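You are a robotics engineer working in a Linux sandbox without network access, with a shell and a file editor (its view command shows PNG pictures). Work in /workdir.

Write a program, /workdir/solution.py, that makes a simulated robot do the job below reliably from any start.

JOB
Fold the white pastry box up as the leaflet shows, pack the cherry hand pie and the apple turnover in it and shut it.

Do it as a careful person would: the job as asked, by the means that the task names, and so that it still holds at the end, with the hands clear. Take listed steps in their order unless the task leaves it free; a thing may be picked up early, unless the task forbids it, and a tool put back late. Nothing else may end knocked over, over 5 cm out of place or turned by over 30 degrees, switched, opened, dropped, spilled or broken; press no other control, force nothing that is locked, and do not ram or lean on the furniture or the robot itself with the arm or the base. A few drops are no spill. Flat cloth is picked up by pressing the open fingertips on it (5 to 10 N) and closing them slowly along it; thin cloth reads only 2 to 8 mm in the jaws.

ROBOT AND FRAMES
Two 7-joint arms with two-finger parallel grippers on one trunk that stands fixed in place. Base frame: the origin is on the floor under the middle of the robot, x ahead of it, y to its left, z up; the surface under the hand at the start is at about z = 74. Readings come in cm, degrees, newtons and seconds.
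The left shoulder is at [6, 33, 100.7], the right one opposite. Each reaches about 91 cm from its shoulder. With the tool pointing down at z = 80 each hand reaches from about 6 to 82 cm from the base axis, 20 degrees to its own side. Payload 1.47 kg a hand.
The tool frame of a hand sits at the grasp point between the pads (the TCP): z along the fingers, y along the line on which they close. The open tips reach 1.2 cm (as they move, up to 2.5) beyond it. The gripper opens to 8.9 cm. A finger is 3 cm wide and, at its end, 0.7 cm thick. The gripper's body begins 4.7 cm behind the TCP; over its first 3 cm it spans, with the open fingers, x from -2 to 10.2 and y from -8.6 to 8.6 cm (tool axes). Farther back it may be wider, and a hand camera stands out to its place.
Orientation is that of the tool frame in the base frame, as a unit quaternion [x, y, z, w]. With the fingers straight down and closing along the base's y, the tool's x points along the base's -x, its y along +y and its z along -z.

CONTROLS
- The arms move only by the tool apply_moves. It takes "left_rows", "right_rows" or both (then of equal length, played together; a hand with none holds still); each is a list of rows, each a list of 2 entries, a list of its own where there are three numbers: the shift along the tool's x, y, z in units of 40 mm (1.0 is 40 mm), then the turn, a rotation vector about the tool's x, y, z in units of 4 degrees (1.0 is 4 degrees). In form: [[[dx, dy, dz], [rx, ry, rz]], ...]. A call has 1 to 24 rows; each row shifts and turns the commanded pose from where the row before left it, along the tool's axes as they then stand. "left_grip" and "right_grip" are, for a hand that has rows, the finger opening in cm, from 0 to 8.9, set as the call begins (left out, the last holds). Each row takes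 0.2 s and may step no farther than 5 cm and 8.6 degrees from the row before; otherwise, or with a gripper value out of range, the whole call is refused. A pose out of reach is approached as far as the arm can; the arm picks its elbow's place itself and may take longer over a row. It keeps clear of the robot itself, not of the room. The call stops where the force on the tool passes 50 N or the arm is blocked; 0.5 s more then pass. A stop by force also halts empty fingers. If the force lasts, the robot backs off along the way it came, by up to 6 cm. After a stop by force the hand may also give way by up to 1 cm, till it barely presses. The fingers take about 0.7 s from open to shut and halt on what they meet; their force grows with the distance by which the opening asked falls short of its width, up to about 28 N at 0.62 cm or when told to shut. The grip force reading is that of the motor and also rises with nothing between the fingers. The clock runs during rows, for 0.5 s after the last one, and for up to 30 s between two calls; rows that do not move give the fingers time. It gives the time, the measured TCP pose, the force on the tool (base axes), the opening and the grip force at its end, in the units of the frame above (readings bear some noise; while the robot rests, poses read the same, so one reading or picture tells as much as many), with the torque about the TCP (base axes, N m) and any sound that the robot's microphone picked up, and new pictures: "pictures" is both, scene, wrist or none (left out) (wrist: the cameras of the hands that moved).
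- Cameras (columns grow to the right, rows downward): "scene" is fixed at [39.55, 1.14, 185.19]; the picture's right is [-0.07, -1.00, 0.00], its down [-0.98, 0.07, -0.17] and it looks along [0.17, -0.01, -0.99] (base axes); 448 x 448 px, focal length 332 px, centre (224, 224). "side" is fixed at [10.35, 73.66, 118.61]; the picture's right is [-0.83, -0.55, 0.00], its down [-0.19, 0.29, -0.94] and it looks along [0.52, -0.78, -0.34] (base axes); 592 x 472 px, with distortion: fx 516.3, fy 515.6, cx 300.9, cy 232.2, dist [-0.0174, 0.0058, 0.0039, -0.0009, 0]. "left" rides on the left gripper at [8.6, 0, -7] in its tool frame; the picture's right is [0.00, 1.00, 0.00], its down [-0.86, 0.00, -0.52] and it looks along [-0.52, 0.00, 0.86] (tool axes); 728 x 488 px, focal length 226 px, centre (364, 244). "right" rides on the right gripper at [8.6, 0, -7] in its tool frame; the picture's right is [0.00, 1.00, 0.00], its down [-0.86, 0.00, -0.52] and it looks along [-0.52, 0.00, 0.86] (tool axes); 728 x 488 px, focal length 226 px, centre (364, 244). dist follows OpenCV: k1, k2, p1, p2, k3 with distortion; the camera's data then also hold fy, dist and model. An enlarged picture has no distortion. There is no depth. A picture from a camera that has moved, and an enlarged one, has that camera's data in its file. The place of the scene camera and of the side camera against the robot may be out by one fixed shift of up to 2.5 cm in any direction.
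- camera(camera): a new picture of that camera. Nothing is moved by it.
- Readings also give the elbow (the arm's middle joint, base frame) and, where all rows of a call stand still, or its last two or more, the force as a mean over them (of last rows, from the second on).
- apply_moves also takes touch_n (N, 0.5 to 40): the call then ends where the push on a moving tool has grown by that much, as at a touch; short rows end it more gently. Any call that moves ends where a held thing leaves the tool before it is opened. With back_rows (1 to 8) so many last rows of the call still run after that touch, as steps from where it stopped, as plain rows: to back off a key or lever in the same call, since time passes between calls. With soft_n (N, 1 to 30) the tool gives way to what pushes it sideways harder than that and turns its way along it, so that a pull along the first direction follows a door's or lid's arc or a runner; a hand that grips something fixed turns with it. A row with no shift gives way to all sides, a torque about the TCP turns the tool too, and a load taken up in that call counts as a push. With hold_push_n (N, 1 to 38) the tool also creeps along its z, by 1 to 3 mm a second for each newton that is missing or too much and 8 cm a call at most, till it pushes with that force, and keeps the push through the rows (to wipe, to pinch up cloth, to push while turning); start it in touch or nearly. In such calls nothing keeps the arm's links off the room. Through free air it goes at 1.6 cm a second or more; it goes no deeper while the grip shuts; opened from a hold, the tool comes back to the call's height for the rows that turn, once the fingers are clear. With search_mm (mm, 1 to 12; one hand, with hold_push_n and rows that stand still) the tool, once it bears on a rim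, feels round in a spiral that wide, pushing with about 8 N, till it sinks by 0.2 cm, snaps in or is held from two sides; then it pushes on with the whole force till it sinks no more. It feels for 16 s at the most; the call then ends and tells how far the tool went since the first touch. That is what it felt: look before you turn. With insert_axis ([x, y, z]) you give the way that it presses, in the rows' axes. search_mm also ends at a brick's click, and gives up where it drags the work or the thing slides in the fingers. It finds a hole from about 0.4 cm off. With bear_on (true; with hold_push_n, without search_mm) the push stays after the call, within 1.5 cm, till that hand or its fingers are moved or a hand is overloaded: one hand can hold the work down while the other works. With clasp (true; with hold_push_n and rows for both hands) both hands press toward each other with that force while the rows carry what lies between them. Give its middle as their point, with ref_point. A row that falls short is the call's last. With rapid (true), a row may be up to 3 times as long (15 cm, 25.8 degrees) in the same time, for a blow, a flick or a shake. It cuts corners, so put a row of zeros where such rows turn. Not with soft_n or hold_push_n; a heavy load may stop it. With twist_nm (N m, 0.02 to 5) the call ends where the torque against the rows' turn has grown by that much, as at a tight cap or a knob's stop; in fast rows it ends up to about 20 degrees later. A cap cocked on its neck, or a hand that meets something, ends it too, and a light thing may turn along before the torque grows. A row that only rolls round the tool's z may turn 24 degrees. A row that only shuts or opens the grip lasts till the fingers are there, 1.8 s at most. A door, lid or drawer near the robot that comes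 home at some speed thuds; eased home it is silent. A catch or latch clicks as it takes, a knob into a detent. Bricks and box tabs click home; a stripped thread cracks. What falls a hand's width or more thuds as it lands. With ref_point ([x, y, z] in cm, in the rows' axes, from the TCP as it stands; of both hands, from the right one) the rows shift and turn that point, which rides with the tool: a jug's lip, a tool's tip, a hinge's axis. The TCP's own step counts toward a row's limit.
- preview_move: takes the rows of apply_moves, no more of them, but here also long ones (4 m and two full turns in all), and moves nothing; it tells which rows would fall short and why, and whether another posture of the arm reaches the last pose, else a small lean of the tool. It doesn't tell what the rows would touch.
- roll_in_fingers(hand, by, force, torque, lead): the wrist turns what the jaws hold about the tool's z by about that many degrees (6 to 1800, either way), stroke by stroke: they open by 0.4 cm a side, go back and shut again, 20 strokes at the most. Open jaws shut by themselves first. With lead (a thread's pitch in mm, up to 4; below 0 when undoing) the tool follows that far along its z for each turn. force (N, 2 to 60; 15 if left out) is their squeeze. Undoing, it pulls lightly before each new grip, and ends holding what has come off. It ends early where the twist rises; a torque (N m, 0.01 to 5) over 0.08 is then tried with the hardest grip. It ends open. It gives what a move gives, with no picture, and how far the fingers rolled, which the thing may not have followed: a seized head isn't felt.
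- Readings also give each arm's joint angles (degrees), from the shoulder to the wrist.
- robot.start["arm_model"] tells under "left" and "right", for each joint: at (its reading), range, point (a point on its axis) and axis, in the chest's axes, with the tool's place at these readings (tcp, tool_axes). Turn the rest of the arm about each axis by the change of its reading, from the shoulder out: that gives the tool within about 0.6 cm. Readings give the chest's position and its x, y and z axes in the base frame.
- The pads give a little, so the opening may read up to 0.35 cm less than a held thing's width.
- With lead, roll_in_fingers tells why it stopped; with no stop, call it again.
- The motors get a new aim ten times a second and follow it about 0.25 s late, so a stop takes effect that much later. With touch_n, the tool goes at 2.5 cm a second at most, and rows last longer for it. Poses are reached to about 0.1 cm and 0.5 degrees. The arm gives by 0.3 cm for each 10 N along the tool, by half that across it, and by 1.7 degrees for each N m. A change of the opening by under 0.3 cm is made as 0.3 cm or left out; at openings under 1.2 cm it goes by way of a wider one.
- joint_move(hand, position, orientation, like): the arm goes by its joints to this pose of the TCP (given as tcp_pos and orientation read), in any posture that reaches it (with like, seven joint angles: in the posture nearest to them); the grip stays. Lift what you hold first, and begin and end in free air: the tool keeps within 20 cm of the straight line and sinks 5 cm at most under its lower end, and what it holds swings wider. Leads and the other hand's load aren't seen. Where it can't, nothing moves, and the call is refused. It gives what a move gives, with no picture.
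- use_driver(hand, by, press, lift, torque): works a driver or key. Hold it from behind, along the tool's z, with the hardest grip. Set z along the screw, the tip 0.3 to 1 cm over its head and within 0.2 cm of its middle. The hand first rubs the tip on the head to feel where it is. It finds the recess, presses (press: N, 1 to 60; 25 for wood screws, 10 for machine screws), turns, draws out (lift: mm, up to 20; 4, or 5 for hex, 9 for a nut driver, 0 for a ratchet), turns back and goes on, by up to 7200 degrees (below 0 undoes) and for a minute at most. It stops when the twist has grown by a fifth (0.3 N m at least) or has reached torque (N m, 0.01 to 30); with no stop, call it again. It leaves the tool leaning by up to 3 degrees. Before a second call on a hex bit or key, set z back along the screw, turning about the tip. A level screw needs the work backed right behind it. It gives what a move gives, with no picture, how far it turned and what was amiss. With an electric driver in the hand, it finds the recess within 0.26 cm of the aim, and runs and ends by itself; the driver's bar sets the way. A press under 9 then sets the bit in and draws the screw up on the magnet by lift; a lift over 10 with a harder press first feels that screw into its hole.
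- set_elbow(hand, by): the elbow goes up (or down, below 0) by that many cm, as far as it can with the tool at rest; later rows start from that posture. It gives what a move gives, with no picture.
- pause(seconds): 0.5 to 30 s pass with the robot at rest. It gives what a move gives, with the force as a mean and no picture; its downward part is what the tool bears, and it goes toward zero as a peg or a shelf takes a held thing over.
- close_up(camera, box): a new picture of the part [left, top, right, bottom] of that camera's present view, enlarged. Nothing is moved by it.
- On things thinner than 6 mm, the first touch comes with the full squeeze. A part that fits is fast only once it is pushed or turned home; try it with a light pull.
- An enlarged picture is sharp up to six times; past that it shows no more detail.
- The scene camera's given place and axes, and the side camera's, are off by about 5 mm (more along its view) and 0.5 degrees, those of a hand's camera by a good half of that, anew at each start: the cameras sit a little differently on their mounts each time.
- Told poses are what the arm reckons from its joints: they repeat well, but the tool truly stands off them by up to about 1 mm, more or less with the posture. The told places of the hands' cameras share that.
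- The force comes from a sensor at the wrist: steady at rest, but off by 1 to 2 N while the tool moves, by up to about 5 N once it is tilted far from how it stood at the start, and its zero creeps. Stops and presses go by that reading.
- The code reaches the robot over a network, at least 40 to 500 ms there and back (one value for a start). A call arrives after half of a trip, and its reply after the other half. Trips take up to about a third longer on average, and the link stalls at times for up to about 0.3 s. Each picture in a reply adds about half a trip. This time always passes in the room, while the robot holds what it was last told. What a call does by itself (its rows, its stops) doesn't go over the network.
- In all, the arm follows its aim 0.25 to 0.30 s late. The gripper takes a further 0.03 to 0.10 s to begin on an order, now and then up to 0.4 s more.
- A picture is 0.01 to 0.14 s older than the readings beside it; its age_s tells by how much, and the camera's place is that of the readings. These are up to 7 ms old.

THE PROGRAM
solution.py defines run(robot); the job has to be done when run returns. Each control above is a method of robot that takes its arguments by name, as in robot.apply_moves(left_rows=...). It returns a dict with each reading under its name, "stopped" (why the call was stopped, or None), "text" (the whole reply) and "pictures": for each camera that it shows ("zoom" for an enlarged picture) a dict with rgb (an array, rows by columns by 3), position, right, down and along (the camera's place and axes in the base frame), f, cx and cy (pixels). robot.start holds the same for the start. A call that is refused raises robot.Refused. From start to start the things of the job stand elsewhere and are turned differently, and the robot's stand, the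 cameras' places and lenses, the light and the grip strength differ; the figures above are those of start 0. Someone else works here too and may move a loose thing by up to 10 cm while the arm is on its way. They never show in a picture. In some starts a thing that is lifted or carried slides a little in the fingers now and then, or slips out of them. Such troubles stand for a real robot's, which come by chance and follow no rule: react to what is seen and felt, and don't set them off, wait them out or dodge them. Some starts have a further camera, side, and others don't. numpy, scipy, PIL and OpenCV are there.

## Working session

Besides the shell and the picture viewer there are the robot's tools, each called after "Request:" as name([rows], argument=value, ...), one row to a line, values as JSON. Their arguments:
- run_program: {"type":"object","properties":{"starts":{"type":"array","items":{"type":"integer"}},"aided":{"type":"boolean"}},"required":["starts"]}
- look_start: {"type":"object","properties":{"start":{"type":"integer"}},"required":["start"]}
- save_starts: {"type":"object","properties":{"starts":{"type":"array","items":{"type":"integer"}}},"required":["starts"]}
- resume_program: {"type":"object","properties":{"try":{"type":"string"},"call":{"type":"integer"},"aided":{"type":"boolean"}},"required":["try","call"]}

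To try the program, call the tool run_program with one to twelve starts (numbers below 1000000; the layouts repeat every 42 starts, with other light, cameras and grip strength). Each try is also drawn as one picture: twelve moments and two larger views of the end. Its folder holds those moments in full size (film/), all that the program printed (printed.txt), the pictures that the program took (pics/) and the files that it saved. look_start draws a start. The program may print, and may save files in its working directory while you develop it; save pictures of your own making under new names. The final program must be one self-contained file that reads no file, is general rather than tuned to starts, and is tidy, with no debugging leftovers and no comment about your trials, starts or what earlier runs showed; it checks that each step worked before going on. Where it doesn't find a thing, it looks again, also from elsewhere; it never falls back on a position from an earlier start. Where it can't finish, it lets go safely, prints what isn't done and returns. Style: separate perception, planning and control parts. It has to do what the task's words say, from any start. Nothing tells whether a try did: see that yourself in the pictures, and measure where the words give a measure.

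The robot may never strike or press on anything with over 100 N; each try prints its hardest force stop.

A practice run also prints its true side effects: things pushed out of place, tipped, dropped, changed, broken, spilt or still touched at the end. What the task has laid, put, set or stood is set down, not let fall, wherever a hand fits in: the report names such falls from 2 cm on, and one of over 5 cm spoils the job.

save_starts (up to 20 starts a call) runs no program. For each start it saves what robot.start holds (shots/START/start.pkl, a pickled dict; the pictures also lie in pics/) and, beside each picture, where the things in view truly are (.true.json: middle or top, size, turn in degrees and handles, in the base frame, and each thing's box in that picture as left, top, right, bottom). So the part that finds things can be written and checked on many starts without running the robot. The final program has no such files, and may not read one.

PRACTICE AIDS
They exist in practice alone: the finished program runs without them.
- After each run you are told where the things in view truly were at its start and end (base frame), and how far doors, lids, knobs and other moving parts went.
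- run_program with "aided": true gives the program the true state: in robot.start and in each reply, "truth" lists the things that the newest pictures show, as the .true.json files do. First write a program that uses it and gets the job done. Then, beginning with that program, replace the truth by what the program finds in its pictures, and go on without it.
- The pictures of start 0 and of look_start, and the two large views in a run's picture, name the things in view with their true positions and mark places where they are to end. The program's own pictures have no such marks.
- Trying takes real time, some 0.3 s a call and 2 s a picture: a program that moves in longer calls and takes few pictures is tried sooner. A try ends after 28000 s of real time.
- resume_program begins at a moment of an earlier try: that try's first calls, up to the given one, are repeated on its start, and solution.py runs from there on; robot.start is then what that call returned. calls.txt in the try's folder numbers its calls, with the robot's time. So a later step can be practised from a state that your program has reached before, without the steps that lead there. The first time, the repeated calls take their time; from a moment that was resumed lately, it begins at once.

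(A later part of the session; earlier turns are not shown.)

```bash
cd /workdir; cat src/a_head.py src/b_control.py
```

```text
"""Fold the pastry box as the leaflet shows, pack both pastries and shut it.

The file has five parts: geometry, control of the arms, perception, planning
of the finger paths, and the job itself.  Lengths are in cm, angles in degrees.
"""
import re
from collections import namedtuple

import cv2
import numpy as np
from scipy import ndimage
from scipy.spatial.distance import cdist
from scipy.spatial.transform import Rotation


class Trouble(Exception):
    """A step cannot be done or did not work."""


# ======================================================================
# Geometry
# ======================================================================

UP = np.array([0.0, 0.0, 1.0])
AHEAD = np.array([1.0, 0.0, 0.0])
TABLE_HEIGHT = 74.0

# The shut fingers form a blade; its end lies this far beyond the TCP.
TIP = 2.45
BLADE_HALF_WIDTH = 1.5
FINGER_THICKNESS = 0.65

# The blank, in its own frame: u across it, v from the front wall to the lid.
CARD = 0.16
HALF_U, HALF_V = 9.1, 8.97
SIDE_HEIGHT, WALL_HEIGHT = 5.45, 5.4
EAR_V = 8.71
RIM, INNER_HEIGHT = 0.48, 5.3
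LID_LENGTH, LID_HALF_U = 17.2, 8.75
WING_HEIGHT, FLAP_HEIGHT = 4.7, 4.6
LID_V = HALF_V + WALL_HEIGHT
FLAP_V = LID_V + LID_LENGTH

NEAR, FAR = -1, 1
FRONT, BACK = -1, 1
SIDE = {NEAR: "near side", FAR: "far side"}
WING = {NEAR: "near wing", FAR: "far wing"}
EAR = {(NEAR, FRONT): "near front ear", (FAR, FRONT): "far front ear",
       (NEAR, BACK): "near back ear", (FAR, BACK): "far back ear"}
CREASES = [*SIDE.values(), *EAR.values(), "front wall", "rim", "inner wall",
           "back wall", "lid", "flap", *WING.values()]
TRAY = {*SIDE.values(), EAR[NEAR, FRONT], EAR[FAR, FRONT], "front wall", "rim", "inner wall"}

PIE, TURNOVER = "cherry hand pie", "apple turnover"
ARC = np.radians(np.linspace(0.0, 180.0, 13))
OUTLINES = {PIE: np.stack([4.65 * np.cos(ARC), 4.9 * np.sin(ARC) - 2.45], axis=1),
            TURNOVER: np.array([(4.75, -2.0), (0.4, 2.55), (-0.4, 2.55), (-4.75, -2.0), (-4.4, -2.55), (4.4, -2.55)])}


def unit(vector):
    vector = np.asarray(vector, float)
    return vector / np.linalg.norm(vector)


def level(vector):
    return np.array([vector[0], vector[1], 0.0])


def sind(angle):
    return np.sin(np.radians(angle))


def cosd(angle):
    return np.cos(np.radians(angle))


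def wrap(angle):
    return (angle + 180.0) % 360.0 - 180.0


def bearing(vector):
    return np.degrees(np.arctan2(vector[1], vector[0]))


def compass(angle):
    return np.array([cosd(angle), sind(angle), 0.0])


def turn(axis, angle):
    return Rotation.from_rotvec(unit(axis) * np.radians(angle)).as_matrix()


def rotvec(first, second):
    """The turn from one orientation to another, in the axes of the first."""
    return np.degrees(Rotation.from_matrix(first.T @ second).as_rotvec())


def aim(fingers, camera):
    """Tool axes with the fingers along one direction and the camera on the side of another."""
    z = unit(fingers)
    x = unit(np.asarray(camera, float) - z * np.dot(camera, z))
    return np.stack([x, np.cross(z, x), z], axis=1)


def leaning(away, tilt):
    """The way the fingers point when the hand leans off to one side."""
    return -UP * cosd(tilt) - unit(away) * sind(tilt)


def pose_at(point, axes, spot=(0.0, 0.0, TIP)):
    """The tool pose that puts a spot of the tool (tool axes) on a point."""
    return np.asarray(point, float) - axes @ np.asarray(spot, float), axes


def shifted(pose, shift):
    return pose[0] + np.asarray(shift, float), pose[1]


def swung(pose, point, axis, angle):
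    """A pose after a turn about a line."""
    rotation = turn(axis, angle)
    return point + rotation @ (pose[0] - point), rotation @ pose[1]


def hand_bulk(pose, gap):
    """Balls (centre, radius) that cover a hand."""
    position, axes = pose
    jaw = gap / 2
    balls = [((0.0, sign * y, z), radius) for sign in (1, -1)
             for y, z, radius in ((jaw + 0.2, 1.2, 1.9), (jaw + 0.5, -0.8, 2.1), (jaw + 1.2, -3.0, 2.4),
                                  (2.8 + 0.7 * jaw, -6.0, 3.0))]
    balls += [((x, 0.0, z), radius) for x, z, radius in ((4.5, -8.0, 2.5), (8.6, -8.0, 3.3), (0.0, -8.0, 4.6),
                                                          (0.0, -12.0, 5.0), (0.0, -16.0, 5.2), (0.0, -20.0, 6.0))]
    return [(position + axes @ centre, radius) for centre, radius in balls]


class Box:
    """Where the box lies and how far each crease is folded.

    Its u axis points away from the robot, v to the lid and w up from the table.
    """

    def __init__(self, origin, heading, angles=None):
        self.origin = np.array(origin, float)
        self.heading = wrap(heading)
        self.angles = dict(angles or dict.fromkeys(CREASES, 0.0))
        self.sense = 1 if self.heading > 0 else -1
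        self.v = compass(heading)
        self.u = self.sense * np.cross(self.v, UP)
        self.axes = np.stack([self.u, self.v, UP], axis=1)

    def at(self, u, v, w=0.0):
        return self.origin + self.along(u, v, w)

    def along(self, u, v, w=0.0):
        return self.axes @ np.array([u, v, w], float)

    def rising(self, angle):
        """The direction of a panel that has turned up from v by an angle."""
        return self.along(0.0, cosd(angle), sind(angle))

    def local(self, points):
        return (np.asarray(points, float) - self.origin) @ self.axes

    def folded(self, angles):
        """This box, with some creases at other angles."""
        return Box(self.origin, self.heading, {**self.angles, **angles})

    def towards(self, goal, share=1.0):
        """This box, moved a share of the way to where another lies."""
        return Box(self.origin + share * (goal.origin - self.origin),
                   self.heading + share * wrap(goal.heading - self.heading), self.angles)

    def offset(self, other):
        """How far and by what angle another box lies from this one."""
        return np.linalg.norm(level(other.origin - self.origin)), abs(wrap(other.heading - self.heading))


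class Pastry(namedtuple("Pastry", "name centre direction")):
    """A pastry on the table; its straight side runs along `direction`, with the rest of it to the left."""

    @property
    def outline(self):
        return self.centre + OUTLINES[self.name] @ np.array([self.direction, np.cross(UP, self.direction)])


# ======================================================================
# Control
# ======================================================================

STILL = [[0.0, 0.0, 0.0], [0.0, 0.0, 0.0]]
MAX_ROWS = 24
FAST, STEADY, SLOW = 4.5, 1.3, 0.6
SIDEWAYS_GIVE = 0.06
SQUASH = 0.47
FAINT_GRIP, LIGHT_GRIP = 0.7, 2.4
WRIST_LENGTH, ARM_REACH = 26.7, 68.5


class Arm:
    """One arm: its readings, and moves given as tool poses in the base frame."""

    def __init__(self, body, name, side):
        self.body, self.name, self.side = body, name, side
        self.shoulder = np.array([6.0, 33.0 * side, 100.7])

    def reading(self, key):
        return self.body.readings[f"{self.name}_{key}"]

    @property
    def pose(self):
        return (np.array(self.reading("tcp_pos"), float),
                Rotation.from_quat(self.reading("orientation")).as_matrix())

    @property
    def tip(self):
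        position, axes = self.pose
        return position + TIP * axes[:, 2]

    @property
    def force(self):
        return np.array(self.reading("ft_force"), float)

    @property
    def gap(self):
        return self.reading("finger_gap")

    @property
    def squeeze(self):
        return self.reading("grasp_force")

    def bulk(self):
        """Balls (centre, radius) that cover the hand and the arm."""
        position, axes = self.pose
        wrist, elbow = position - 25.0 * axes[:, 2], np.array(self.reading("elbow"), float)
        links = [*np.linspace(wrist, elbow, 8), *np.linspace(elbow, self.shoulder, 6)]
        return hand_bulk(self.pose, self.gap) + [(point, 8.5) for point in links]

    def reach(self, point):
        """The level distance of a point from the shoulder."""
        return np.linalg.norm(level(point - self.shoulder))

    def within_reach(self, pose):
        """A pose, drawn in towards the shoulder as far as the arm's length asks for."""
        wrist = pose[0] - WRIST_LENGTH * pose[1][:, 2] - self.shoulder
        excess = np.linalg.norm(level(wrist)) - np.sqrt(ARM_REACH ** 2 - wrist[2] ** 2)
        return shifted(pose, -max(0.0, excess) * unit(level(wrist)))

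    def raised(self, pose, height):
        """A pose that lies at a height at least."""
        return self.within_reach(shifted(pose, (height - pose[0][2]) * UP)) if height > pose[0][2] else pose

    def twist(self, position, axes):
        """How far the camera is turned from the way in which the arm reaches out."""
        upright = Rotation.align_vectors([-UP], [axes[:, 2]])[0].as_matrix()
        return wrap(bearing(upright @ axes[:, 0]) - bearing(position - 20.0 * axes[:, 2] - self.shoulder))

    def glide(self, start, goal):
        """A straight way between two poses on which the wrist turns clear of its stop."""
        wrist = self.side * self.reading("joint angles")[6]
        twists = [wrist + wrap(self.twist(*start) - wrist), self.twist(*goal)]
        count = 1 + int(max(np.linalg.norm(goal[0] - start[0]) / 13.0, abs(twists[1] - twists[0]) / 24.0))
        path = []
        for share in np.arange(1, count) / count:
            position = (1 - share) * start[0] + share * goal[0]
            axes = aim((1 - share) * start[1][:, 2] + share * goal[1][:, 2], AHEAD)
            miss = (1 - share) * twists[0] + share * twists[1] - self.twist(position, axes)
            path.append((position, axes @ turn(UP, -miss)))
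        return path + [goal]

    def route(self, goal, height):
        """A way to a pose by way of a safe height."""
        rise = self.raised(self.pose, height)
        return [rise, *self.glide(rise, self.raised(goal, height)), goal]

    @property
    def wrist_bent_back(self):
        return self.reading("joint angles")[5] < 10.0

    @property
    def contorted(self):
        angles = self.reading("joint angles")
        return self.wrist_bent_back or abs(angles[2]) > 70.0 or abs(angles[4]) > 70.0

    def straighten(self, pose):
        """Go to a pose in free air by the joints, so that the elbow ends up and the wrist is not flipped."""
        position, axes = pose
        outward = bearing(position - 20.0 * axes[:, 2] - self.shoulder)
        like = [-self.side * outward, 15.0, 0.0, 100.0, 0.0, 70.0, self.side * self.twist(*pose)]
        try:
            self.body.call("joint_move", hand=self.name, position=position.tolist(),
                           orientation=Rotation.from_matrix(axes).as_quat().tolist(), like=[float(a) for a in like])
        except Trouble as trouble:
            print(f"The {self.name} arm keeps its posture, as {trouble}.")

    def raise_elbow(self, drift):
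        """Bring the elbow back up if it has drifted sideways by more than some angle."""
        if abs(self.reading("joint angles")[2]) > drift:
            self.body.call("set_elbow", hand=self.name, by=20.0)

    def move(self, path, step=FAST, grip=None, **options):
        """Follow a pose or a list of poses.  Returns whether a touch ended the move."""
        path = [path] if isinstance(path, tuple) else path
        return self.body.move({self: path}, step, {self: grip}, **options)

    def shift(self, shift, step=FAST, **options):
        return self.move(shifted(self.pose, shift), step, **options)

    def approach(self, goal):
        self.body.approach({self: goal})

    def travel(self, goal, height, grip=None):
        """Go to a pose through free air; from the height of the walls on, the hand feels its way straight down."""
        above = shifted(goal, max(1.5, TABLE_HEIGHT + 9.5 - goal[0][2]) * UP)
        self.move(self.route(above, height), grip=grip)
        self.approach(goal)

    def lower(self, height):
        """Lower a load till it touches or the hand is at a height.  Returns whether it got about that far."""
        self.shift((height - self.pose[0][2]) * UP, SLOW, touch_n=2.5)
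        return self.pose[0][2] < height + 1.5

    def stay(self, rows=1, grip=None, **options):
        """Stand still for some rows, to work the fingers or to press."""
        if grip is not None:
            options[f"{self.name}_grip"] = grip
        self.body.call("apply_moves", **{f"{self.name}_rows": [STILL] * rows}, **options)

    def close_gently(self, width):
        """Close the jaws in small steps on a soft thing of some width.  Returns whether they hold it.

        They stop as soon as they bear lightly, and never squash it by more than it can take.
        """
        for gap in width - SQUASH + 0.3 * np.arange(5, 0, -1):
            self.stay(2, grip=float(gap))
            if self.squeeze > LIGHT_GRIP:
                self.stay(5)
                if self.squeeze > LIGHT_GRIP:
                    return True
        self.stay(2, grip=float(width - SQUASH))
        self.stay(5)
        return self.holds()

    def holds(self):
        """Whether the jaws bear on something; a faint reading is taken again."""
        for _ in range(2):
            if self.squeeze < FAINT_GRIP:
                self.stay(2)
        return self.squeeze >= FAINT_GRIP

    def bear(self, force):
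        """Press on what lies just under the fingers and stay pressing, with the sideways push eased off."""
        self.stay(4, hold_push_n=force)
        self.shift(SIDEWAYS_GIVE * level(self.force), settle=2, hold_push_n=force, bear_on=True)


class Body:
    """The robot: its two arms, its cameras and its newest readings."""

    def __init__(self, robot):
        self.robot = robot
        self.readings = dict(robot.start)
        self.clicks = 0
        self.table_corner = None
        self.left, self.right = Arm(self, "left", 1), Arm(self, "right", -1)
        self.arms = (self.left, self.right)

    def call(self, control, **arguments):
        try:
            reply = getattr(self.robot, control)(**arguments)
        except self.robot.Refused as refusal:
            raise Trouble(f"the robot refused a call: {refusal}") from refusal
        self.readings.update(reply)
        self.clicks += sum(line.count("click") for line in reply["text"].splitlines() if line.startswith("heard"))
        return reply

    def picture(self, camera):
        return self.call("camera", camera=camera)["pictures"][camera]

    def withdraw(self, goals, height):
        """Take some hands, with their fingers shut, to poses high over the work."""
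        for arm, goal in goals.items():
            if arm.wrist_bent_back:
                arm.move(arm.raised(arm.pose, goal[0][2]))
                arm.straighten(goal)
        self.move({arm: arm.route(goal, height) for arm, goal in goals.items()}, grips=dict.fromkeys(goals, 0.0))
        for arm, goal in goals.items():
            if arm.contorted:
                arm.straighten(goal)
            arm.raise_elbow(35.0)

    def approach(self, goals):
        """Go slowly to poses close by, without running into anything."""
        if self.move({arm: [goal] for arm, goal in goals.items()}, SLOW, touch_n=10.0):
            raise Trouble("something is in the fingers' way")

    @staticmethod
    def stops_along(paths, step):
        """Poses one row apart that lead each arm through its path, all arms in step."""
        stops, now = [], {arm: arm.pose for arm in paths}
        for index in range(max(len(path) for path in paths.values())):
            goals = {arm: path[min(index, len(path) - 1)] for arm, path in paths.items()}
            legs = {arm: (goals[arm][0] - now[arm][0], rotvec(now[arm][1], goals[arm][1])) for arm in paths}
            parts = int(np.ceil(max(max(np.linalg.norm(shift) / step, np.linalg.norm(spin) / 8.4)
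                                    for shift, spin in legs.values()) - 0.01))
            for share in np.arange(1, parts + 1) / max(parts, 1):
                stops.append({arm: (now[arm][0] + share * shift,
                                    now[arm][1] @ Rotation.from_rotvec(np.radians(share * spin)).as_matrix())
                              for arm, (shift, spin) in legs.items()})
            if parts:
                now = goals
        return stops

    def meets_table(self, pose):
        """Whether the fingers would be in the table, whose near upper corner (x, z) is known once it is felt."""
        edge, top = self.table_corner or (np.inf, 0.0)
        corners = [pose[0] + pose[1] @ (x, 0.0, TIP) for x in (-BLADE_HALF_WIDTH, BLADE_HALF_WIDTH)]
        return any(x > edge - 0.1 and z < top - 0.4 for x, _, z in corners)

    @staticmethod
    def row(start, goal):
        return [(start[1].T @ (goal[0] - start[0]) / 4.0).tolist(), (rotvec(start[1], goal[1]) / 4.0).tolist()]

    def move(self, paths, step=FAST, grips=None, settle=0, loaded=False, **options):
        """Move one arm or both.  Returns whether a touch ended the move.

        A call stops when the fingers lose touch with what they held, and the move then
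        goes on.  A `loaded` hand is checked for its load after each call.
        """
        stops = [{arm: arm.pose for arm in paths}, *self.stops_along(paths, step)]
        if "hold_push_n" not in options and any(self.meets_table(pose) for stop in stops[1:] for pose in stop.values()):
            raise Trouble("the fingers would meet the table")
        stops += stops[-1:] * max(settle, 2 - len(stops))
        options.update({f"{arm.name}_grip": gap for arm, gap in (grips or {}).items() if gap is not None})
        for first in range(0, len(stops) - 1, MAX_ROWS):
            part = stops[first:first + MAX_ROWS + 1]
            rows = {f"{arm.name}_rows": [self.row(a[arm], b[arm]) for a, b in zip(part, part[1:])] for arm in paths}
            stopped = self.call("apply_moves", **rows, **options)["stopped"]
            if stopped and "as much as was asked" in stopped:
                return True
            if loaded and not all(arm.holds() for arm in paths):
                raise Trouble("it slipped out of the fingers")
            if stopped and "left the tool" in stopped:
                row = re.search(r"row (\d+)", stopped)
                rest = stops[first + (int(row.group(1)) if row else len(part) - 1):]
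                return self.move({arm: [stop[arm] for stop in rest] for arm in paths}, step,
                                 settle=settle, loaded=loaded, **options)
            if stopped:
                raise Trouble(f"a move was stopped: {stopped}")
        for arm, path in paths.items():
            if "hold_push_n" not in options and np.linalg.norm(arm.pose[0] - path[-1][0]) > 2.0:
                raise Trouble(f"the {arm.name} hand did not get where it was sent")
        return False
```

```bash
cd /workdir; sed -n 1,400p src/e_job.py
```

```text
# ======================================================================
# The job
# ======================================================================


class Job:
    """The steps of the job.  The front hand works at the front wall, the rear hand at the lid."""

    def __init__(self, robot):
        self.body = Body(robot)
        self.eyes = Eyes(self.body)
        self.table = TABLE_HEIGHT
        self.box = self.edge = self.stations = self.station = self.front = self.rear = self.holder = None
        self.pastries, self.packed, self.standing = {}, {}, np.zeros((0, 3))
        self.free, self.loose = set(CREASES), set()
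        self.steps = [
            ("finding the blank and the pastries", self.survey),
            ("laying the blank at the table's edge", lambda: self.place(self.stations.tray, DRAGGED)),
            ("folding the sides up", self.fold_sides),
            ("turning the ears in", self.fold_ears),
            ("raising the front wall", self.raise_front_wall),
            ("locking the inner wall", self.lock_inner_wall),
            ("raising the back wall", self.raise_back_wall),
            ("folding the lid's wings and flap", self.fold_lid),
            ("standing the lid up", self.stand_lid),
            (f"packing the {PIE}", lambda: self.pack(PIE)),
            (f"packing the {TURNOVER}", lambda: self.pack(TURNOVER)),
            ("shutting the box", self.shut)]

    # ----- means that many steps share -----

    def angle(self, crease):
        return self.box.angles[crease]

    def expect(self, angles):
        """Note where some creases should stand now; the next look measures them afresh."""
        self.box.angles.update(angles)
        self.loose.update(angles)

    def other(self, arm):
        return self.rear if arm is self.front else self.front

    def lid_stands(self):
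        return self.angle("back wall") > 30.0 and self.angle("lid") < 80.0

    def withdraw(self, *arms):
        """Take some hands to where they look at the box."""
        height = 33.0 if self.lid_stands() else 25.0
        if self.holder in arms:
            self.holder = None
        goals = {arm: look_pose(arm, self.box, -21.0 if arm is self.front else 20.0, height) for arm in arms}
        self.body.withdraw(goals, self.table + height - 8.0)

    def overlook(self, y):
        """Take both hands to where they see the whole table."""
        self.holder = None
        self.body.withdraw({arm: survey_pose(arm, y) for arm in self.body.arms}, self.table + 33.0)

    def take_stock(self, y):
        """Look at the whole table and note what stands at its back.  Gives the views."""
        self.overlook(y)
        views = self.eyes.overview()
        self.standing = find_standing(views, self.box, self.edge)
        return views

    def obstacles(self):
        return np.concatenate([self.standing, lid_footprint(self.box)]) if self.lid_stands() else self.standing

    def look(self, *arms):
        """Measure the box from above with some hands, by default with those that do not hold it."""
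        arms = arms or [arm for arm in self.body.arms if arm is not self.holder]
        box = self.measure(arms)
        if box is None and len(arms) < 2:
            box = self.measure(self.body.arms)
        if box is None:
            self.overlook(SURVEY_PLACES[0])
            found = self.eyes.search(self.box, self.free, self.eyes.overview())
            if found is None:
                raise Trouble("the box is not to be seen")
            self.box = found
            box = self.measure(self.body.arms) or found
        self.box, self.loose = box, set()

    def measure(self, arms):
        self.withdraw(*arms)
        return self.eyes.measure(self.box, self.loose, self.free, [self.eyes.view(arm.name) for arm in arms])

    def hold(self, arm):
        """Pin the base to the table with one hand, and measure the box with the other."""
        if self.holder is not arm:
            outward = (FRONT if arm is self.front else BACK) * self.box.v
            self.press(arm, pose_at(self.box.origin + 4.0 * outward, aim(leaning(outward, 22.0), outward)))

    def press(self, arm, pose, force=20.0):
        """Press on the card with one hand, and measure the box with the other."""
        other = self.other(arm)
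        if self.holder is other:
            self.withdraw(other)
        self.holder = None
        arm.travel(shifted(pose, 1.1 * UP), self.table + 15.0, grip=0.0)
        arm.bear(force)
        self.holder, spot = arm, self.box.local(pose[0] + TIP * pose[1][:, 2])
        self.look()
        if self.holder is not arm or np.linalg.norm(level(self.box.local(arm.tip) - spot)) > 2.5:
            raise Trouble("the box moved away under the hand")

    def back_off(self):
        """Part the fingers and lift the hands, the upper one first."""
        self.holder = None
        for arm in sorted(self.body.arms, key=lambda arm: -arm.tip[2]):
            goal = arm.raised(arm.pose, min(arm.pose[0][2] + 16.0, self.table + 33.0))
            arm.stay(3, grip=float(np.clip(arm.gap + 1.2, 3.0, 8.9)))
            try:
                arm.move(goal, 2.0)
            except Trouble:
                arm.straighten(arm.within_reach((goal[0], aim(-UP, AHEAD))))

    def repeat(self, action, done, failure, tries=3):
        """Do something till the box shows that it has worked."""
        for attempt in range(tries):
            if done():
                return
            try:
                action(attempt)
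            except Trouble as trouble:
                print(f"Trying again, as {trouble}.")
                self.back_off()
                self.loose.update(self.free)
                self.look(*self.body.arms)
        if not done():
            raise Trouble(failure)

    def work(self, action, done, failure, slack=ROUGHLY, tries=3):
        """Repeat an action for which the box has to lie at its station, and closely so once the action has failed."""
        def in_place(attempt):
            self.place(self.station, min(slack, DRAGGED) if attempt else slack)
            action(attempt)

        self.repeat(in_place, done, failure, tries)

    # ----- moving the box -----

    def lies_at(self, station, slack):
        return all(np.less(self.box.offset(station), slack))

    def place(self, station, slack):
        """Slide the box to a station unless it lies near enough, with the pastries out of its way."""
        self.station = station
        if self.lies_at(station, slack):
            return
        locked = not self.free & TRAY
        slide, near, areas = (self.carry, CARRIED, lid_areas) if locked else (self.drag, DRAGGED, work_areas)
        self.clear(areas(self.box, self.stations))
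        self.look()
        self.repeat(lambda _: slide(station), lambda: self.lies_at(station, near), "the box does not slide", 5)

    def clear(self, areas):
        """Move the pastries out of some areas.  Far ones are drawn in too, before the lid rises into the arms' way."""
        self.pastries.update(self.eyes.pastries(self.take_stock(SURVEY_PLACES[0]), self.pastries, self.table))
        for name in [name for name in self.pastries if name not in self.packed]:
            if self.station is self.stations.lid:
                self.fetch(name, ARM_REACH + 1.0)
            for _ in range(3):
                if clearance(self.pastries[name].outline, areas) > 1.5:
                    break
                self.park(name, areas)

    def drag(self, station):
        """Slide the blank with both hands pressed on it."""
        blank = self.box
        spots = drag_spots(blank, station, self.front, self.rear, self.edge)

        def poses(box, height):
            return {arm: pose_at(box.at(*spot, height), aim(-UP, box.u)) for arm, spot in spots.items()}

        self.body.move({arm: arm.route(pose, self.table + 12.0) for arm, pose in poses(blank, 7.0).items()})
        self.body.approach(poses(blank, 0.6))
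        self.body.move({arm: [arm.pose] for arm in spots}, settle=3, hold_push_n=15.0)
        way = [poses(blank.towards(station, share), 0.0) for share in np.linspace(0.2, 1.0, 5)]
        self.body.move({arm: [(level(stop[arm][0]) + arm.pose[0][2] * UP, stop[arm][1]) for stop in way]
                        for arm in spots}, 1.0, hold_push_n=15.0)
        self.box = blank.towards(station)
        self.look()

    def carry(self, station):
        """Slide the box by its locked front wall."""
        box = self.box
        arm = self.front if self.front.reach(tray_grip(box)[0]) < ARM_REACH else self.rear
        aside = self.other(arm)
        self.body.withdraw({aside: survey_pose(aside, 38.0)}, self.table + 33.0)
        arm.travel(tray_grip(box), self.table + 12.0, grip=4.0)
        arm.stay(grip=0.0)
        arm.move(tray_grip(station), 1.5)
        arm.stay(grip=3.0)
        arm.shift(6.0 * UP)
        self.box = box.towards(station)
        self.look()

    # ----- getting ready -----

    def survey(self):
        """Find the blank, the pastries and the table's edge."""
        for y in SURVEY_PLACES:
            self.overlook(y)
            views = self.eyes.overview()
            self.box = self.box or self.eyes.search(Box(self.table * UP, 90.0), (), views)
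            self.pastries = self.eyes.pastries(views, self.pastries, self.table)
            if self.box and len(self.pastries) == 2:
                break
        else:
            raise Trouble("they are not all to be seen")
        self.front, self.rear = self.body.arms[::-self.box.sense]
        self.feel_table()
        self.stations = plan_stations(self.edge, self.table, self.box.sense)
        self.calibrate()

    def feel_table(self):
        """Touch the table's near edge and its top, away from the blank."""
        areas = blank_areas(self.box)
        y = max((-2.0, 2.0, -10.0, 10.0, -18.0, 18.0),
                key=lambda y: min(8.0, clearance([(x, y, 0.0) for x in range(22, 42, 4)], areas)))
        arm, axes = self.body.right if y > 0 else self.body.left, aim(-UP, AHEAD)
        aside = self.other(arm)
        self.body.move({arm: arm.route(pose_at([22.0, y, self.table + 2.0], axes), self.table + 15.0),
                        aside: aside.route(survey_pose(aside, 35.0), self.table + 15.0)})
        if arm.shift(-3.0 * UP, SLOW, touch_n=3.0) or not arm.shift(28.0 * AHEAD, SLOW, touch_n=3.0):
            raise Trouble("the table's edge is not to be felt")
        arm.shift(-0.6 * AHEAD, SLOW)
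        arm.shift(1.2 * AHEAD, 0.1, touch_n=2.0)
        self.edge = arm.tip[0] + BLADE_HALF_WIDTH
        arm.move([shifted(arm.pose, shift) for shift in (-AHEAD, 2.0 * UP - AHEAD, 2.0 * UP + 2.5 * AHEAD)], STEADY)
        if not arm.shift(-2.0 * UP, 0.1, touch_n=2.0):
            raise Trouble("the table's top is not to be felt")
        if abs(arm.tip[2] - self.table) > 0.25:
            self.table = self.box.origin[2] = arm.tip[2]
        self.body.table_corner = (self.edge, self.table)

    def calibrate(self):
        """Look at the flat blank from several sides, to learn how the hands' cameras sit."""
        for _ in range(3):
            views = []
            for spin, height in ((70.0, 14.0), (-70.0, 14.0), (0.0, 24.0)):
                self.body.move({arm: arm.route(study_pose(arm, self.box.at(0.0, v, height), spin), self.table + 14.0)
                                for arm, v in ((self.front, -12.0), (self.rear, 26.0))})
                views += [self.eyes.view(arm.name) for arm in self.body.arms]
            blank = self.eyes.calibrate(self.box, views)
            if blank:
                self.box = blank
                return
            self.look()
        print("The views of the blank do not agree; the cameras are taken as told.")

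    # ----- the tray -----

    def fold_sides(self):
        def crease_far_side(attempt):
            """Lift the rest of the blank against the far side, which then stands off the table."""
            self.press(self.front, pose_at(self.box.at(12.3, -5.0), aim(leaning(-self.box.v, 15.0), self.box.u)), 15.0)
            box, top = self.box, 55.0 + 10.0 * attempt
            self.rear.travel(shifted(blank_lift_pose(box, 0.0), -1.7 * box.u), self.table + 10.0)
            self.rear.move([blank_lift_pose(box, angle) for angle in sweep(0.0, top, 2.0)], 1.0, settle=2)
            self.rear.move([blank_lift_pose(box, angle) for angle in sweep(top, 0.0, 3.5)], 1.5)
            self.rear.shift(-2.0 * box.u)
            self.expect({SIDE[FAR]: 19.0})
            self.look(*self.body.arms)

        def fold(side, attempt):
            arm = self.front if side == FAR else self.rear
            self.hold(self.other(arm))
            box, start = self.box, min(self.angle(SIDE[side]), 70.0)
            arm.travel(shifted(side_pose(box, side, start), 1.5 * side * box.u), self.table + 10.0)
            arm.move([side_pose(box, side, angle) for angle in sweep(start, 172.0, 6.0)], 1.0, settle=8 + 15 * attempt)
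            arm.move([side_pose(box, side, angle) for angle in sweep(172.0, 76.0, 10.0)], 1.5)
            self.expect({SIDE[side]: 88.0, EAR[side, FRONT]: -34.0, EAR[side, BACK]: -34.0})
            self.look()

        self.work(crease_far_side, lambda: self.angle(SIDE[FAR]) > 12.0, "the far side stays flat", AT_THE_EDGE)
        for side, slack in ((FAR, ROUGHLY), (NEAR, AT_THE_EDGE)):
            self.work(lambda attempt: fold(side, attempt), lambda: self.angle(SIDE[side]) > 78.0,
                      f"the {SIDE[side]} does not stay up", slack)

    def fold_ear(self, side, end, top, rest, dwell):
        """Sweep an ear in past its place; it springs back to about `rest`."""
        arm = self.front if end == FRONT else self.rear
        self.hold(self.other(arm))
        box, start = self.box, self.angle(EAR[side, end]) - 30.0
        arm.travel(ear_pose(box, side, end, start), self.table + 10.0)
        path = [ear_pose(box, side, end, angle) for angle in sweep(start, top, 10.0)]
        if arm.move(path, STEADY, settle=dwell, touch_n=15.0):
            raise Trouble(f"the {EAR[side, end]} catches")
        arm.move([ear_pose(box, side, end, angle) for angle in sweep(top, rest - 12.0, 12.0)], 1.5)
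        self.expect({EAR[side, end]: rest, SIDE[side]: self.angle(SIDE[side])})
        self.look()

    def ease_side(self, side, end):
        """Push a side out a little; while it leans in, its ears dig into the card under them."""
        arm = self.front if end == FRONT else self.rear
        self.hold(self.other(arm))
        box, start = self.box, self.angle(SIDE[side])
        arm.travel(easing_pose(box, side, end, start + 14.0), self.table + 10.0)
        arm.move(easing_pose(box, side, end, 84.0), SLOW, settle=2)
        arm.move(easing_pose(box, side, end, 100.0), STEADY)
        self.expect({SIDE[side]: 85.0})
        self.look()

    def fold_ears(self):
        def turn_in(attempt):
            if self.angle(SIDE[side]) > 89.5:
                self.ease_side(side, end)
            self.fold_ear(side, end, 152.0, 79.0, 2 + 10 * attempt)

        for end in (BACK, FRONT):
            for side in (NEAR, FAR):
                self.work(turn_in, lambda: self.angle(EAR[side, end]) > 65.0, f"the {EAR[side, end]} does not stay in")

    def raise_front_wall(self):
        def crease(attempt):
            """Tip the tray up against the front wall, which then stands off the table."""
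            self.press(self.front, pose_at(self.box.at(0.0, -13.0), aim(leaning(-self.box.v, 22.0), self.box.u)), 15.0)
            box, top = self.box, 42.0 + 8.0 * attempt
            grip, upward = side_grip(box)

            def tipped(first, last):
                return [swung(grip, box.at(0.0, -HALF_V, CARD / 2), np.cross(box.v, UP), angle)
                        for angle in sweep(first, last, 4.0)]

            self.rear.move(self.rear.route(shifted(grip, 5.0 * upward), self.table + 12.0), grip=4.0)
            self.rear.approach(grip)
            self.rear.stay(grip=0.0)
            self.rear.move(tipped(0.0, top), STEADY, settle=3)
            self.rear.move(tipped(top, 12.0), 1.5)
            self.holder = None
            self.front.shift(box.along(0.0, -4.0, 9.0))
            self.rear.move(tipped(12.0, 0.0), 1.5)
            self.rear.stay(grip=3.0)
            self.rear.shift(7.0 * upward)
            self.expect({"front wall": 14.0, SIDE[NEAR]: self.angle(SIDE[NEAR])})
            self.look()

        def lift(attempt):
            self.hold(self.rear)
            box, start = self.box, self.angle("front wall")
            self.front.travel(shifted(front_wall_pose(box, start), -2.0 * box.v), self.table + 14.0)
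            self.front.move([front_wall_pose(box, angle) for angle in sweep(start, 90.0, 5.0)], STEADY,
                            settle=2 + 10 * attempt)
            self.front.shift(box.along(0.0, -9.0, 2.0), 2.0)
            self.expect({"front wall": 41.0})
            self.look()

        self.work(crease, lambda: self.angle("front wall") > 8.0, "the front wall stays flat")
        self.work(lift, lambda: self.angle("front wall") > 33.0, "the front wall does not stay up")

    def lock_inner_wall(self):
        def bend(attempt):
            """Pinch the inner wall and turn it against the front wall."""
            self.hold(self.rear)
            box, arm = self.box, self.front
            front, start = self.angle("front wall") + 3.0, self.angle("rim") + self.angle("inner wall")

            def turning(first, last, count):
                return [inner_wall_grip(box, *angles) for angles in np.linspace(first, last, count)]

            arm.move(arm.route(inner_wall_grip(box, front, start, 11.0), self.table + 16.0), grip=4.5)
            arm.move(inner_wall_grip(box, front, start), 1.5)
            arm.stay(grip=0.0)
            arm.move(turning((front, start), (23.0, 89.0), 14), 1.0, settle=10 + 10 * attempt)
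            arm.move(turning((23.0, 89.0), (40.0, 45.0), 6), 1.0)
            arm.stay(grip=4.0)
            arm.move(inner_wall_grip(box, 40.0, 45.0, 10.0), 2.0)
            self.expect({"front wall": 41.0, "rim": 0.0, "inner wall": 40.0})
            self.look(*self.body.arms)

        def square(side):
            """Push a side upright, so that its ear does not stand in the inner wall's way."""
            self.front.travel(upright_pose(self.box, side, 2.5), self.table + 14.0)
            self.front.move(upright_pose(self.box, side, -0.25), SLOW, settle=8)
            self.front.move(upright_pose(self.box, side, 1.5), STEADY)
            self.expect({SIDE[side]: 89.0, EAR[side, FRONT]: 87.0})

        def roll(_):
            """Roll the inner wall over the ears with one hand and press its tabs home with the other.

            Tabs that are home do not click twice, so clicks count on for as long as the wall stays up.
            """
            self.hold(self.rear)
            for side in (NEAR, FAR):
                square(side)
            self.look()
            box, arm = self.box, self.front
            if self.angle("front wall") < 60.0:
                self.body.clicks = 0
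            arm.travel(jaw_pose(box, 1, -17.0, 7.2, 4.4, 28.0), self.table + 16.0, grip=4.4)
            over = ((-10.0, 7.6, 30.0), (-7.5, 7.0, 35.0), (-5.7, 6.7, 33.0), (-5.3, 5.0, 22.0),
                    (-5.1, 4.0, 15.0), (-5.0, 3.0, 10.0), (-5.0, 2.3, 5.0))
            if arm.move([jaw_pose(box, 1, v, w, 4.4, tilt) for v, w, tilt in over], SLOW, touch_n=16.0):
                raise Trouble("the inner wall catches on the ears")
            for gap, v, w in ((3.2, -9.4, 1.8), (2.2, -9.4, 1.6), (1.3, -9.3, 1.5), (0.75, -9.15, 1.5)):
                arm.move(jaw_pose(box, -1, v, w, gap), 0.5, grip=gap, settle=2)
            press_tabs(box)
            arm.stay(2, grip=3.0)
```

```bash
cd /workdir; sed -n 400,730p src/e_job.py
```

```text
            arm.stay(2, grip=3.0)
            arm.shift(8.0 * UP)
            self.box.angles.update(dict.fromkeys(TRAY, 90.0))
            self.expect({"front wall": 90.0, "rim": 90.0, "inner wall": 90.0})
            self.look()

        def press_tabs(box):
            """Press on the rim while the jaws shut, to bring the tabs over their slots, and part, to let them in."""
            self.holder, pusher = None, rim_press_pose(box)
            aside = shifted(pusher, box.along(-3.0, 10.0, 9.0))
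            self.rear.move(self.rear.route(aside, self.table + 14.0))
            self.rear.move([shifted(pusher, 2.0 * UP), pusher], 2.5)
            self.rear.shift(-1.8 * UP, 0.15, touch_n=3.0)
            for _ in range(12):
                self.rear.shift(-0.3 * UP, 0.15, settle=1)
                for gap in (0.0, 0.95):
                    if not clicked() and self.rear.force[2] > 14.0:
                        self.front.stay(4, grip=gap)
                if clicked() or self.rear.force[2] > 36.0:
                    break
            self.rear.move([shifted(pusher, UP), aside], 2.0)

        def clicked():
            return self.body.clicks >= 2

        self.work(bend, lambda: self.angle("rim") + self.angle("inner wall") > 28.0, "the inner wall stays straight")
        self.work(roll, lambda: clicked() and self.angle("front wall") > 82.0, "the tabs do not click home")
        self.box.angles.update(dict.fromkeys(TRAY, 90.0))
        self.free -= TRAY

    # ----- the lid -----

    def raise_back_wall(self):
        def lift(attempt):
            self.hold(self.front)
            box, arm, start = self.box, self.rear, max(0.0, self.angle("back wall") - 4.0)
            arm.travel(shifted(lid_lift_pose(box, start), box.along(-1.0, 2.8)), self.table + 8.0 + 0.4 * start)
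            arm.move([lid_lift_pose(box, slope) for slope in sweep(start, 92.0, 3.5)], STEADY, settle=15 + 20 * attempt)
            arm.move([lid_lift_pose(box, slope) for slope in sweep(92.0, 35.0, 6.0)], 1.5)
            arm.shift(box.along(-3.0, 5.0))
            self.expect({"back wall": 27.0})
            self.look()

        for side in (NEAR, FAR):
            self.work(lambda attempt: self.fold_ear(side, BACK, 168.0, 94.0, 10 + 15 * attempt),
                      lambda: self.angle(EAR[side, BACK]) > 86.0, f"the {EAR[side, BACK]} does not stay in")
        self.station = self.stations.lid
        self.work(lift, lambda: self.angle("back wall") > 17.0, "the back wall falls flat again", CARRIED)

    def turn_panel(self, crease, grip, top, rest):
        """Pinch a panel of the raised lid and turn it about its crease; it springs back to about `rest`."""
        self.hold(self.front)
        box, arm, start = self.box, self.rear, self.angle(crease)
        first = grip(box, start)
        arm.move(arm.route(shifted(first, -7.0 * first[1][:, 2]), self.table + 18.0), grip=5.0)
        arm.move(first, 1.5)
        arm.stay(grip=0.0)
        arm.move([grip(box, angle) for angle in sweep(start, top, 7.0)], 1.0, settle=5)
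        arm.move([grip(box, angle) for angle in sweep(top, rest, 8.0)], 1.0)
        arm.stay(2, grip=3.5)
        arm.shift(-6.0 * arm.pose[1][:, 2], 2.0)
        self.expect({crease: rest})
        self.look()

    def fold_lid(self):
        def limp_wings():
            return [side for side in (NEAR, FAR) if self.angle(WING[side]) < 88.0]

        def fold_wings(attempt):
            """Lay the lid flat on the table with one hand and sweep its wings over with the other."""
            box, arm, slope = self.box, self.rear, lid_slope(self.box)
            arm.move(arm.route(look_pose(arm, box, 30.0, 18.0), self.table + 18.0))
            self.holder = None
            self.front.move(self.front.route(lid_press_pose(box, slope + 15.0), self.table + 16.0))
            self.front.move([lid_press_pose(box, angle) for angle in sweep(slope + 15.0, 3.0, 6.0)], SLOW)
            self.front.bear(15.0)
            for side in limp_wings():
                start = max(0.0, self.angle(WING[side]) - 10.0)
                arm.travel(shifted(wing_pose(box, side, start), 2.0 * side * box.u), self.table + 12.0)
                arm.move([wing_pose(box, side, angle) for angle in sweep(start, 172.0, 6.0)], 1.0,
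                         settle=8 + 20 * attempt)
                arm.move([wing_pose(box, side, angle) for angle in sweep(172.0, 70.0, 10.0)], 1.5)
                self.expect({WING[side]: 95.0})
            arm.shift(box.along(0.0, 2.0, 15.0))
            self.front.move([lid_press_pose(box, angle) for angle in sweep(8.0, 40.0, 8.0)], STEADY)
            self.expect({"back wall": 0.8 * self.angle("back wall")})
            self.look()

        self.work(lambda attempt: self.turn_panel(WING[FAR], wing_grip, 85.0, 44.0),
                  lambda: self.angle(WING[FAR]) > 28.0, "the far wing stays flat")
        self.work(lambda attempt: self.turn_panel("flap", flap_grip, 110.0 + 10.0 * attempt, 60.0),
                  lambda: self.angle("flap") > 48.0, "the flap does not stay up")
        self.work(fold_wings, lambda: not limp_wings(), "the wings do not stay up", DRAGGED)

    def steady_tray(self):
        """Set the front hand against the front wall, so that the tray does not slide when the lid is pushed."""
        stop = backstop_pose(self.box, FRONT)
        self.front.travel(shifted(stop, -1.5 * self.box.v), self.table + 14.0)
        self.front.move(stop, SLOW)

    def stand_lid(self):
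        def crease(attempt):
            """Push the lid upright and, unless the back wall lags behind, on over the tray; then let it come back."""
            box, arm, slope = self.box, self.rear, min(lid_slope(self.box), 42.0) - 2.0
            self.steady_tray()
            arm.travel(shifted(lid_end_pose(box, slope), 5.0 * box.v), self.table + max(22.0, 0.6 * lid_slope(box)))
            over = [(back, 3.0, 14.6, 40.0) for back in sweep(50.0, 90.0, 4.0)]
            if self.angle("back wall") > self.angle("lid"):
                over += [(90.0, lid, 12.0, np.interp(lid, [0.0, 60.0], [40.0, 20.0])) for lid in sweep(3.0, 70.0, 3.0)]
            path = [lid_end_pose(box, angle) for angle in sweep(slope, 45.0, 4.0)]
            if arm.move(path + [lid_face_pose(box, *place) for place in over], 1.2, settle=2, touch_n=25.0):
                raise Trouble("the wings catch on the tray")
            arm.stay(5 + 9 * attempt)
            arm.move([lid_face_pose(box, *place) for place in np.linspace(over[-1], (40.0, 30.0, 12.0, 40.0), 10)], 1.5)
            arm.shift(4.0 * box.v)
            self.front.shift(-1.5 * box.v)
            self.expect({"back wall": 46.0, "lid": 37.0})
            self.look()

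        self.station = self.stations.packing
        self.work(crease, lambda: self.angle("back wall") + self.angle("lid") > 62.0,
                  "the lid does not stay up", CARRIED)

    # ----- the pastries -----

    def hand_for(self, name):
        return min(self.body.arms, key=lambda arm: arm.reach(self.pastries[name].centre))

    def spot(self, name, arm):
        """Look for a pastry from where a hand is, and then from elsewhere.  Gives all pastries that show with it."""
        found = self.eyes.pastries([self.eyes.view(arm.name)], self.pastries, self.table, self.pastries[name].centre)
        for y in SURVEY_PLACES:
            if name in found:
                break
            self.overlook(y)
            found = self.eyes.pastries(self.eyes.overview(), self.pastries, self.table)
        if name not in found:
            raise Trouble(f"the {name} is not to be seen")
        return found

    def stays_put(self, name, arm, distance):
        """Look for a pastry from over it.  Returns whether it still lies there, with the hand at the ready."""
        before, (position, _) = self.pastries[name], arm.pose
        self.pastries[name] = self.spot(name, arm)[name]
        return max(map(np.linalg.norm, (self.pastries[name].centre - before.centre, arm.pose[0] - position))) < distance

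    def hover(self, arm, pose, grip):
        """Bring a hand to a pose over the table.  From high up it goes by its joints, to arrive with the elbow up."""
        if arm.tip[2] > self.table + 30.0:
            arm.straighten(arm.raised(pose, self.table + 33.0))
        by_lid = self.lid_stands() and np.linalg.norm(level(pose[0] - self.box.at(0.0, 5.0))) < 22.0
        arm.move(arm.route(pose, self.table + (33.0 if by_lid else 12.0)), grip=grip)

    def fetch(self, name, reach):
        """Rake a pastry in till it lies within some reach of a shoulder, with room round it for the hand."""
        def at_hand():
            hand, pastry = self.hand_for(name), self.pastries[name]
            return (hand.reach(pastry.centre) <= reach
                    and crowding(pastry_grip(hand, pastry, self.standing), PASTRY_GAP, self.standing) < 2.0)

        if at_hand():
            return
        for _ in range(7):
            arm = self.hand_for(name)
            self.hover(arm, peer_pose(arm, self.pastries[name].centre), 3.0)
            if self.stays_put(name, arm, 3.0):
                if at_hand():
                    return
                self.rake(arm, name)
        raise Trouble(f"the {name} cannot be drawn into reach")

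    def pick(self, name, twist):
        """Take a pastry up gently.  Returns the hand that holds it."""
        for _ in range(6):
            self.fetch(name, ARM_REACH + 2.0)
            arm = self.hand_for(name)
            grip = pastry_grip(arm, self.pastries[name], self.obstacles(), twist(arm))
            self.hover(arm, shifted(grip, 10.0 * UP), PASTRY_GAP)
            if not self.stays_put(name, arm, 2.5):
                continue
            grip = pastry_grip(arm, self.pastries[name], self.obstacles(), arm.twist(*arm.pose))
            arm.move(arm.glide(arm.pose, shifted(grip, 7.0 * UP)), 2.5)
            if not arm.move(grip, SLOW, touch_n=2.5) and arm.close_gently(np.ptp(OUTLINES[name][:, 1])):
                return arm
            arm.stay(grip=PASTRY_GAP)
            arm.shift(10.0 * UP)
        raise Trouble(f"the {name} cannot be taken up")

    def rake(self, arm, name):
        pastry = self.pastries[name]
        start, end = rake_path(arm, pastry)
        arm.move(arm.route(shifted(start, 2.5 * UP), self.table + 6.0))
        if not arm.move(start, SLOW, touch_n=2.5):
            arm.move(end, 1.0)
            self.pastries[name] = pastry._replace(centre=pastry.centre + 0.85 * (end[0] - start[0]))
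            arm.shift(1.5 * unit(start[0] - end[0]) + 0.5 * UP, 2.0)
        arm.shift(4.0 * UP)

    def set_down(self, arm, name, legs, floor):
        """Carry the held pastry and lay it down; if something lies under it there, take it back to where it was.

        Gives whether it was still held at the end, and the pastries that show then.
        """
        start, passed = arm.pose, []
        try:
            for leg in legs:
                arm.move(leg, 2.0, loaded=True)
                passed += leg
                arm.raise_elbow(25.0)
        except Trouble as trouble:
            print(f"The {name} was not carried all the way, as {trouble}.")
        if arm.holds() and not arm.lower(start[0][2] + floor):
            arm.move([arm.raised(arm.pose, start[0][2] + 7.0), *reversed(passed)], 2.0)
            arm.lower(start[0][2])
        held = arm.holds()
        arm.stay(2, grip=arm.gap + 1.0)
        self.pastries[name] = Pastry(name, level(arm.pose[0]) + self.table * UP, arm.pose[1][:, 0])
        arm.move(arm.raised(arm.pose, start[0][2] + 11.0), 2.5)
        found = self.spot(name, arm)
        self.pastries.update(found)
        return held, found

    def park(self, name, areas):
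        arm, obstacles = self.pick(name, lambda hand: 0.0), self.obstacles()
        spot = parking_spot(arm, self.pastries[name], areas + blank_areas(self.box), self.edge, obstacles)
        direction = pastry_grip(arm, spot, obstacles, arm.twist(*arm.pose))[1][:, 0]
        self.set_down(arm, name, carry_legs(arm, [arm.pose[0], spot.centre], [], direction, obstacles), 0.05)

    def slot_for(self, name):
        other = PIE if name == TURNOVER else TURNOVER
        half = -self.packed.get(other, 0) or first_half(self.box, self.pastries[name], self.pastries[other])
        return self.box.at(SLOT_U * half, SLOT_V)

    def note_packed(self, pastry):
        self.packed[pastry.name] = FAR if self.box.local(pastry.centre)[0] > 0.0 else NEAR

    def pack(self, name):
        def put_in(_):
            box, slot = self.box, self.slot_for(name)
            self.take_stock(38.0)
            try:
                arm = self.pick(name, lambda hand: hand.twist(slot, aim(-UP, -box.v)))
            except Trouble:
                if not lies_inside(box, self.pastries[name], -0.3):
                    raise
                print(f"The {name} stays where it lies in the box.")
                self.note_packed(self.pastries[name])
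                return
            legs = carry_legs(arm, *way_into(box, arm.pose[0], slot), -box.v, self.obstacles())
            held, found = self.set_down(arm, name, legs, CARD + 0.05)
            self.look(*self.body.arms)
            if held and lies_inside(self.box, found[name]):
                for pastry in found.values():
                    self.packed.pop(pastry.name, None)
                    if lies_inside(self.box, pastry):
                        self.note_packed(pastry)

        self.work(put_in, lambda: name in self.packed, f"the {name} is not in the box", tries=4)

    # ----- shutting -----

    def is_shut(self):
        """Whether the lid lies on the walls and no pastry shows under it."""
        if self.angle("back wall") < 80.0 or self.angle("lid") < 85.0:
            return False
        found = self.eyes.pastries([self.eyes.view(self.front.name)], self.pastries, self.table, self.box.origin)
        return not any(lies_inside(self.box, pastry, -0.3) for pastry in found.values())

    def lower_lid(self):
        """Push the back wall upright first, so that the wings pass the ears, and then the lid over the tray."""
        box, back, lid = self.box, self.angle("back wall"), self.angle("lid")
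        tilt = max(22.0, 102.0 - back - lid)
        way = [*np.linspace((back, lid, 2.0, tilt), (90.0, max(lid, 48.0), 2.0, 22.0), 10),
               (90.0, max(lid, 60.0), 3.5, 20.0), (90.0, 66.0, 6.0, 20.0), (90.0, 66.0, 12.0, 20.0)]
        path = [lid_face_pose(box, *place, camera=-1) for place in way]
        self.steady_tray()
        overhang = LID_LENGTH * max(0.0, cosd(back + lid))
        self.rear.travel(shifted(path[0], (overhang + 3.5) * box.v), self.table + 33.0)
        if self.rear.move(path, 0.8, settle=2, touch_n=25.0):
            raise Trouble("the wings catch on the tray")

    def shut(self):
        def tuck(attempt):
            if attempt:
                self.loose.update(self.free)
            self.look(*self.body.arms)
            self.stand_lid()
            self.place(self.station, ROUGHLY)
            box = self.box
            self.lower_lid()
            self.front.shift(box.along(0.0, -4.0, 10.0))
            self.front.move(tuck_pose(box, 62.0, 40.0))
            self.front.move([tuck_pose(box, 66.0, flap) for flap in sweep(50.0, 72.0, 4.0)], SLOW)
            stop = backstop_pose(box, BACK)
            self.rear.move([shifted(self.rear.pose, box.along(0.0, 4.0, 4.0)), shifted(stop, box.along(0.0, 2.0, 8.0)),
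                            shifted(stop, 2.0 * box.v)])
            self.rear.move(stop, 0.5)
            way = ((66.0, 90.0), (68.0, 104.0), (76.0, 104.0), (81.0, 100.0), (81.0, 88.0))
            self.front.move([tuck_pose(box, lid, flap) for lid, flap in way], 0.3, settle=1)
            self.front.shift(box.along(0.0, -2.0, 0.2), 0.5)
            self.rear.shift(box.along(0.0, 6.0, 8.0))
            self.front.shift(box.along(0.0, -3.0, 9.0))
            self.front.move([pose_at(box.at(0.0, -6.0, height), aim(-UP, -box.v)) for height in (14.0, 10.0)])
            self.front.move(pose_at(box.at(0.0, -6.0, 5.3), aim(-UP, -box.v)), 0.3, touch_n=8.0)
            self.expect({"back wall": 88.0, "lid": 92.0, "flap": 87.0})
            self.look()

        for name in self.pastries:
            self.pack(name)
        self.repeat(tuck, self.is_shut, "the lid does not stay shut")

    def let_go(self):
        try:
            self.back_off()
        except Trouble as trouble:
            print(f"The hands are not clear, as {trouble}.")


def run(robot):
    job = Job(robot)
    for index, (_, step) in enumerate(job.steps):
        try:
            step()
        except Trouble as trouble:
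            job.let_go()
            print(f"Stopped, as {trouble}. Not done: {'; '.join(name for name, _ in job.steps[index:])}.")
            return
    print("The box is folded, packed and shut.")
```

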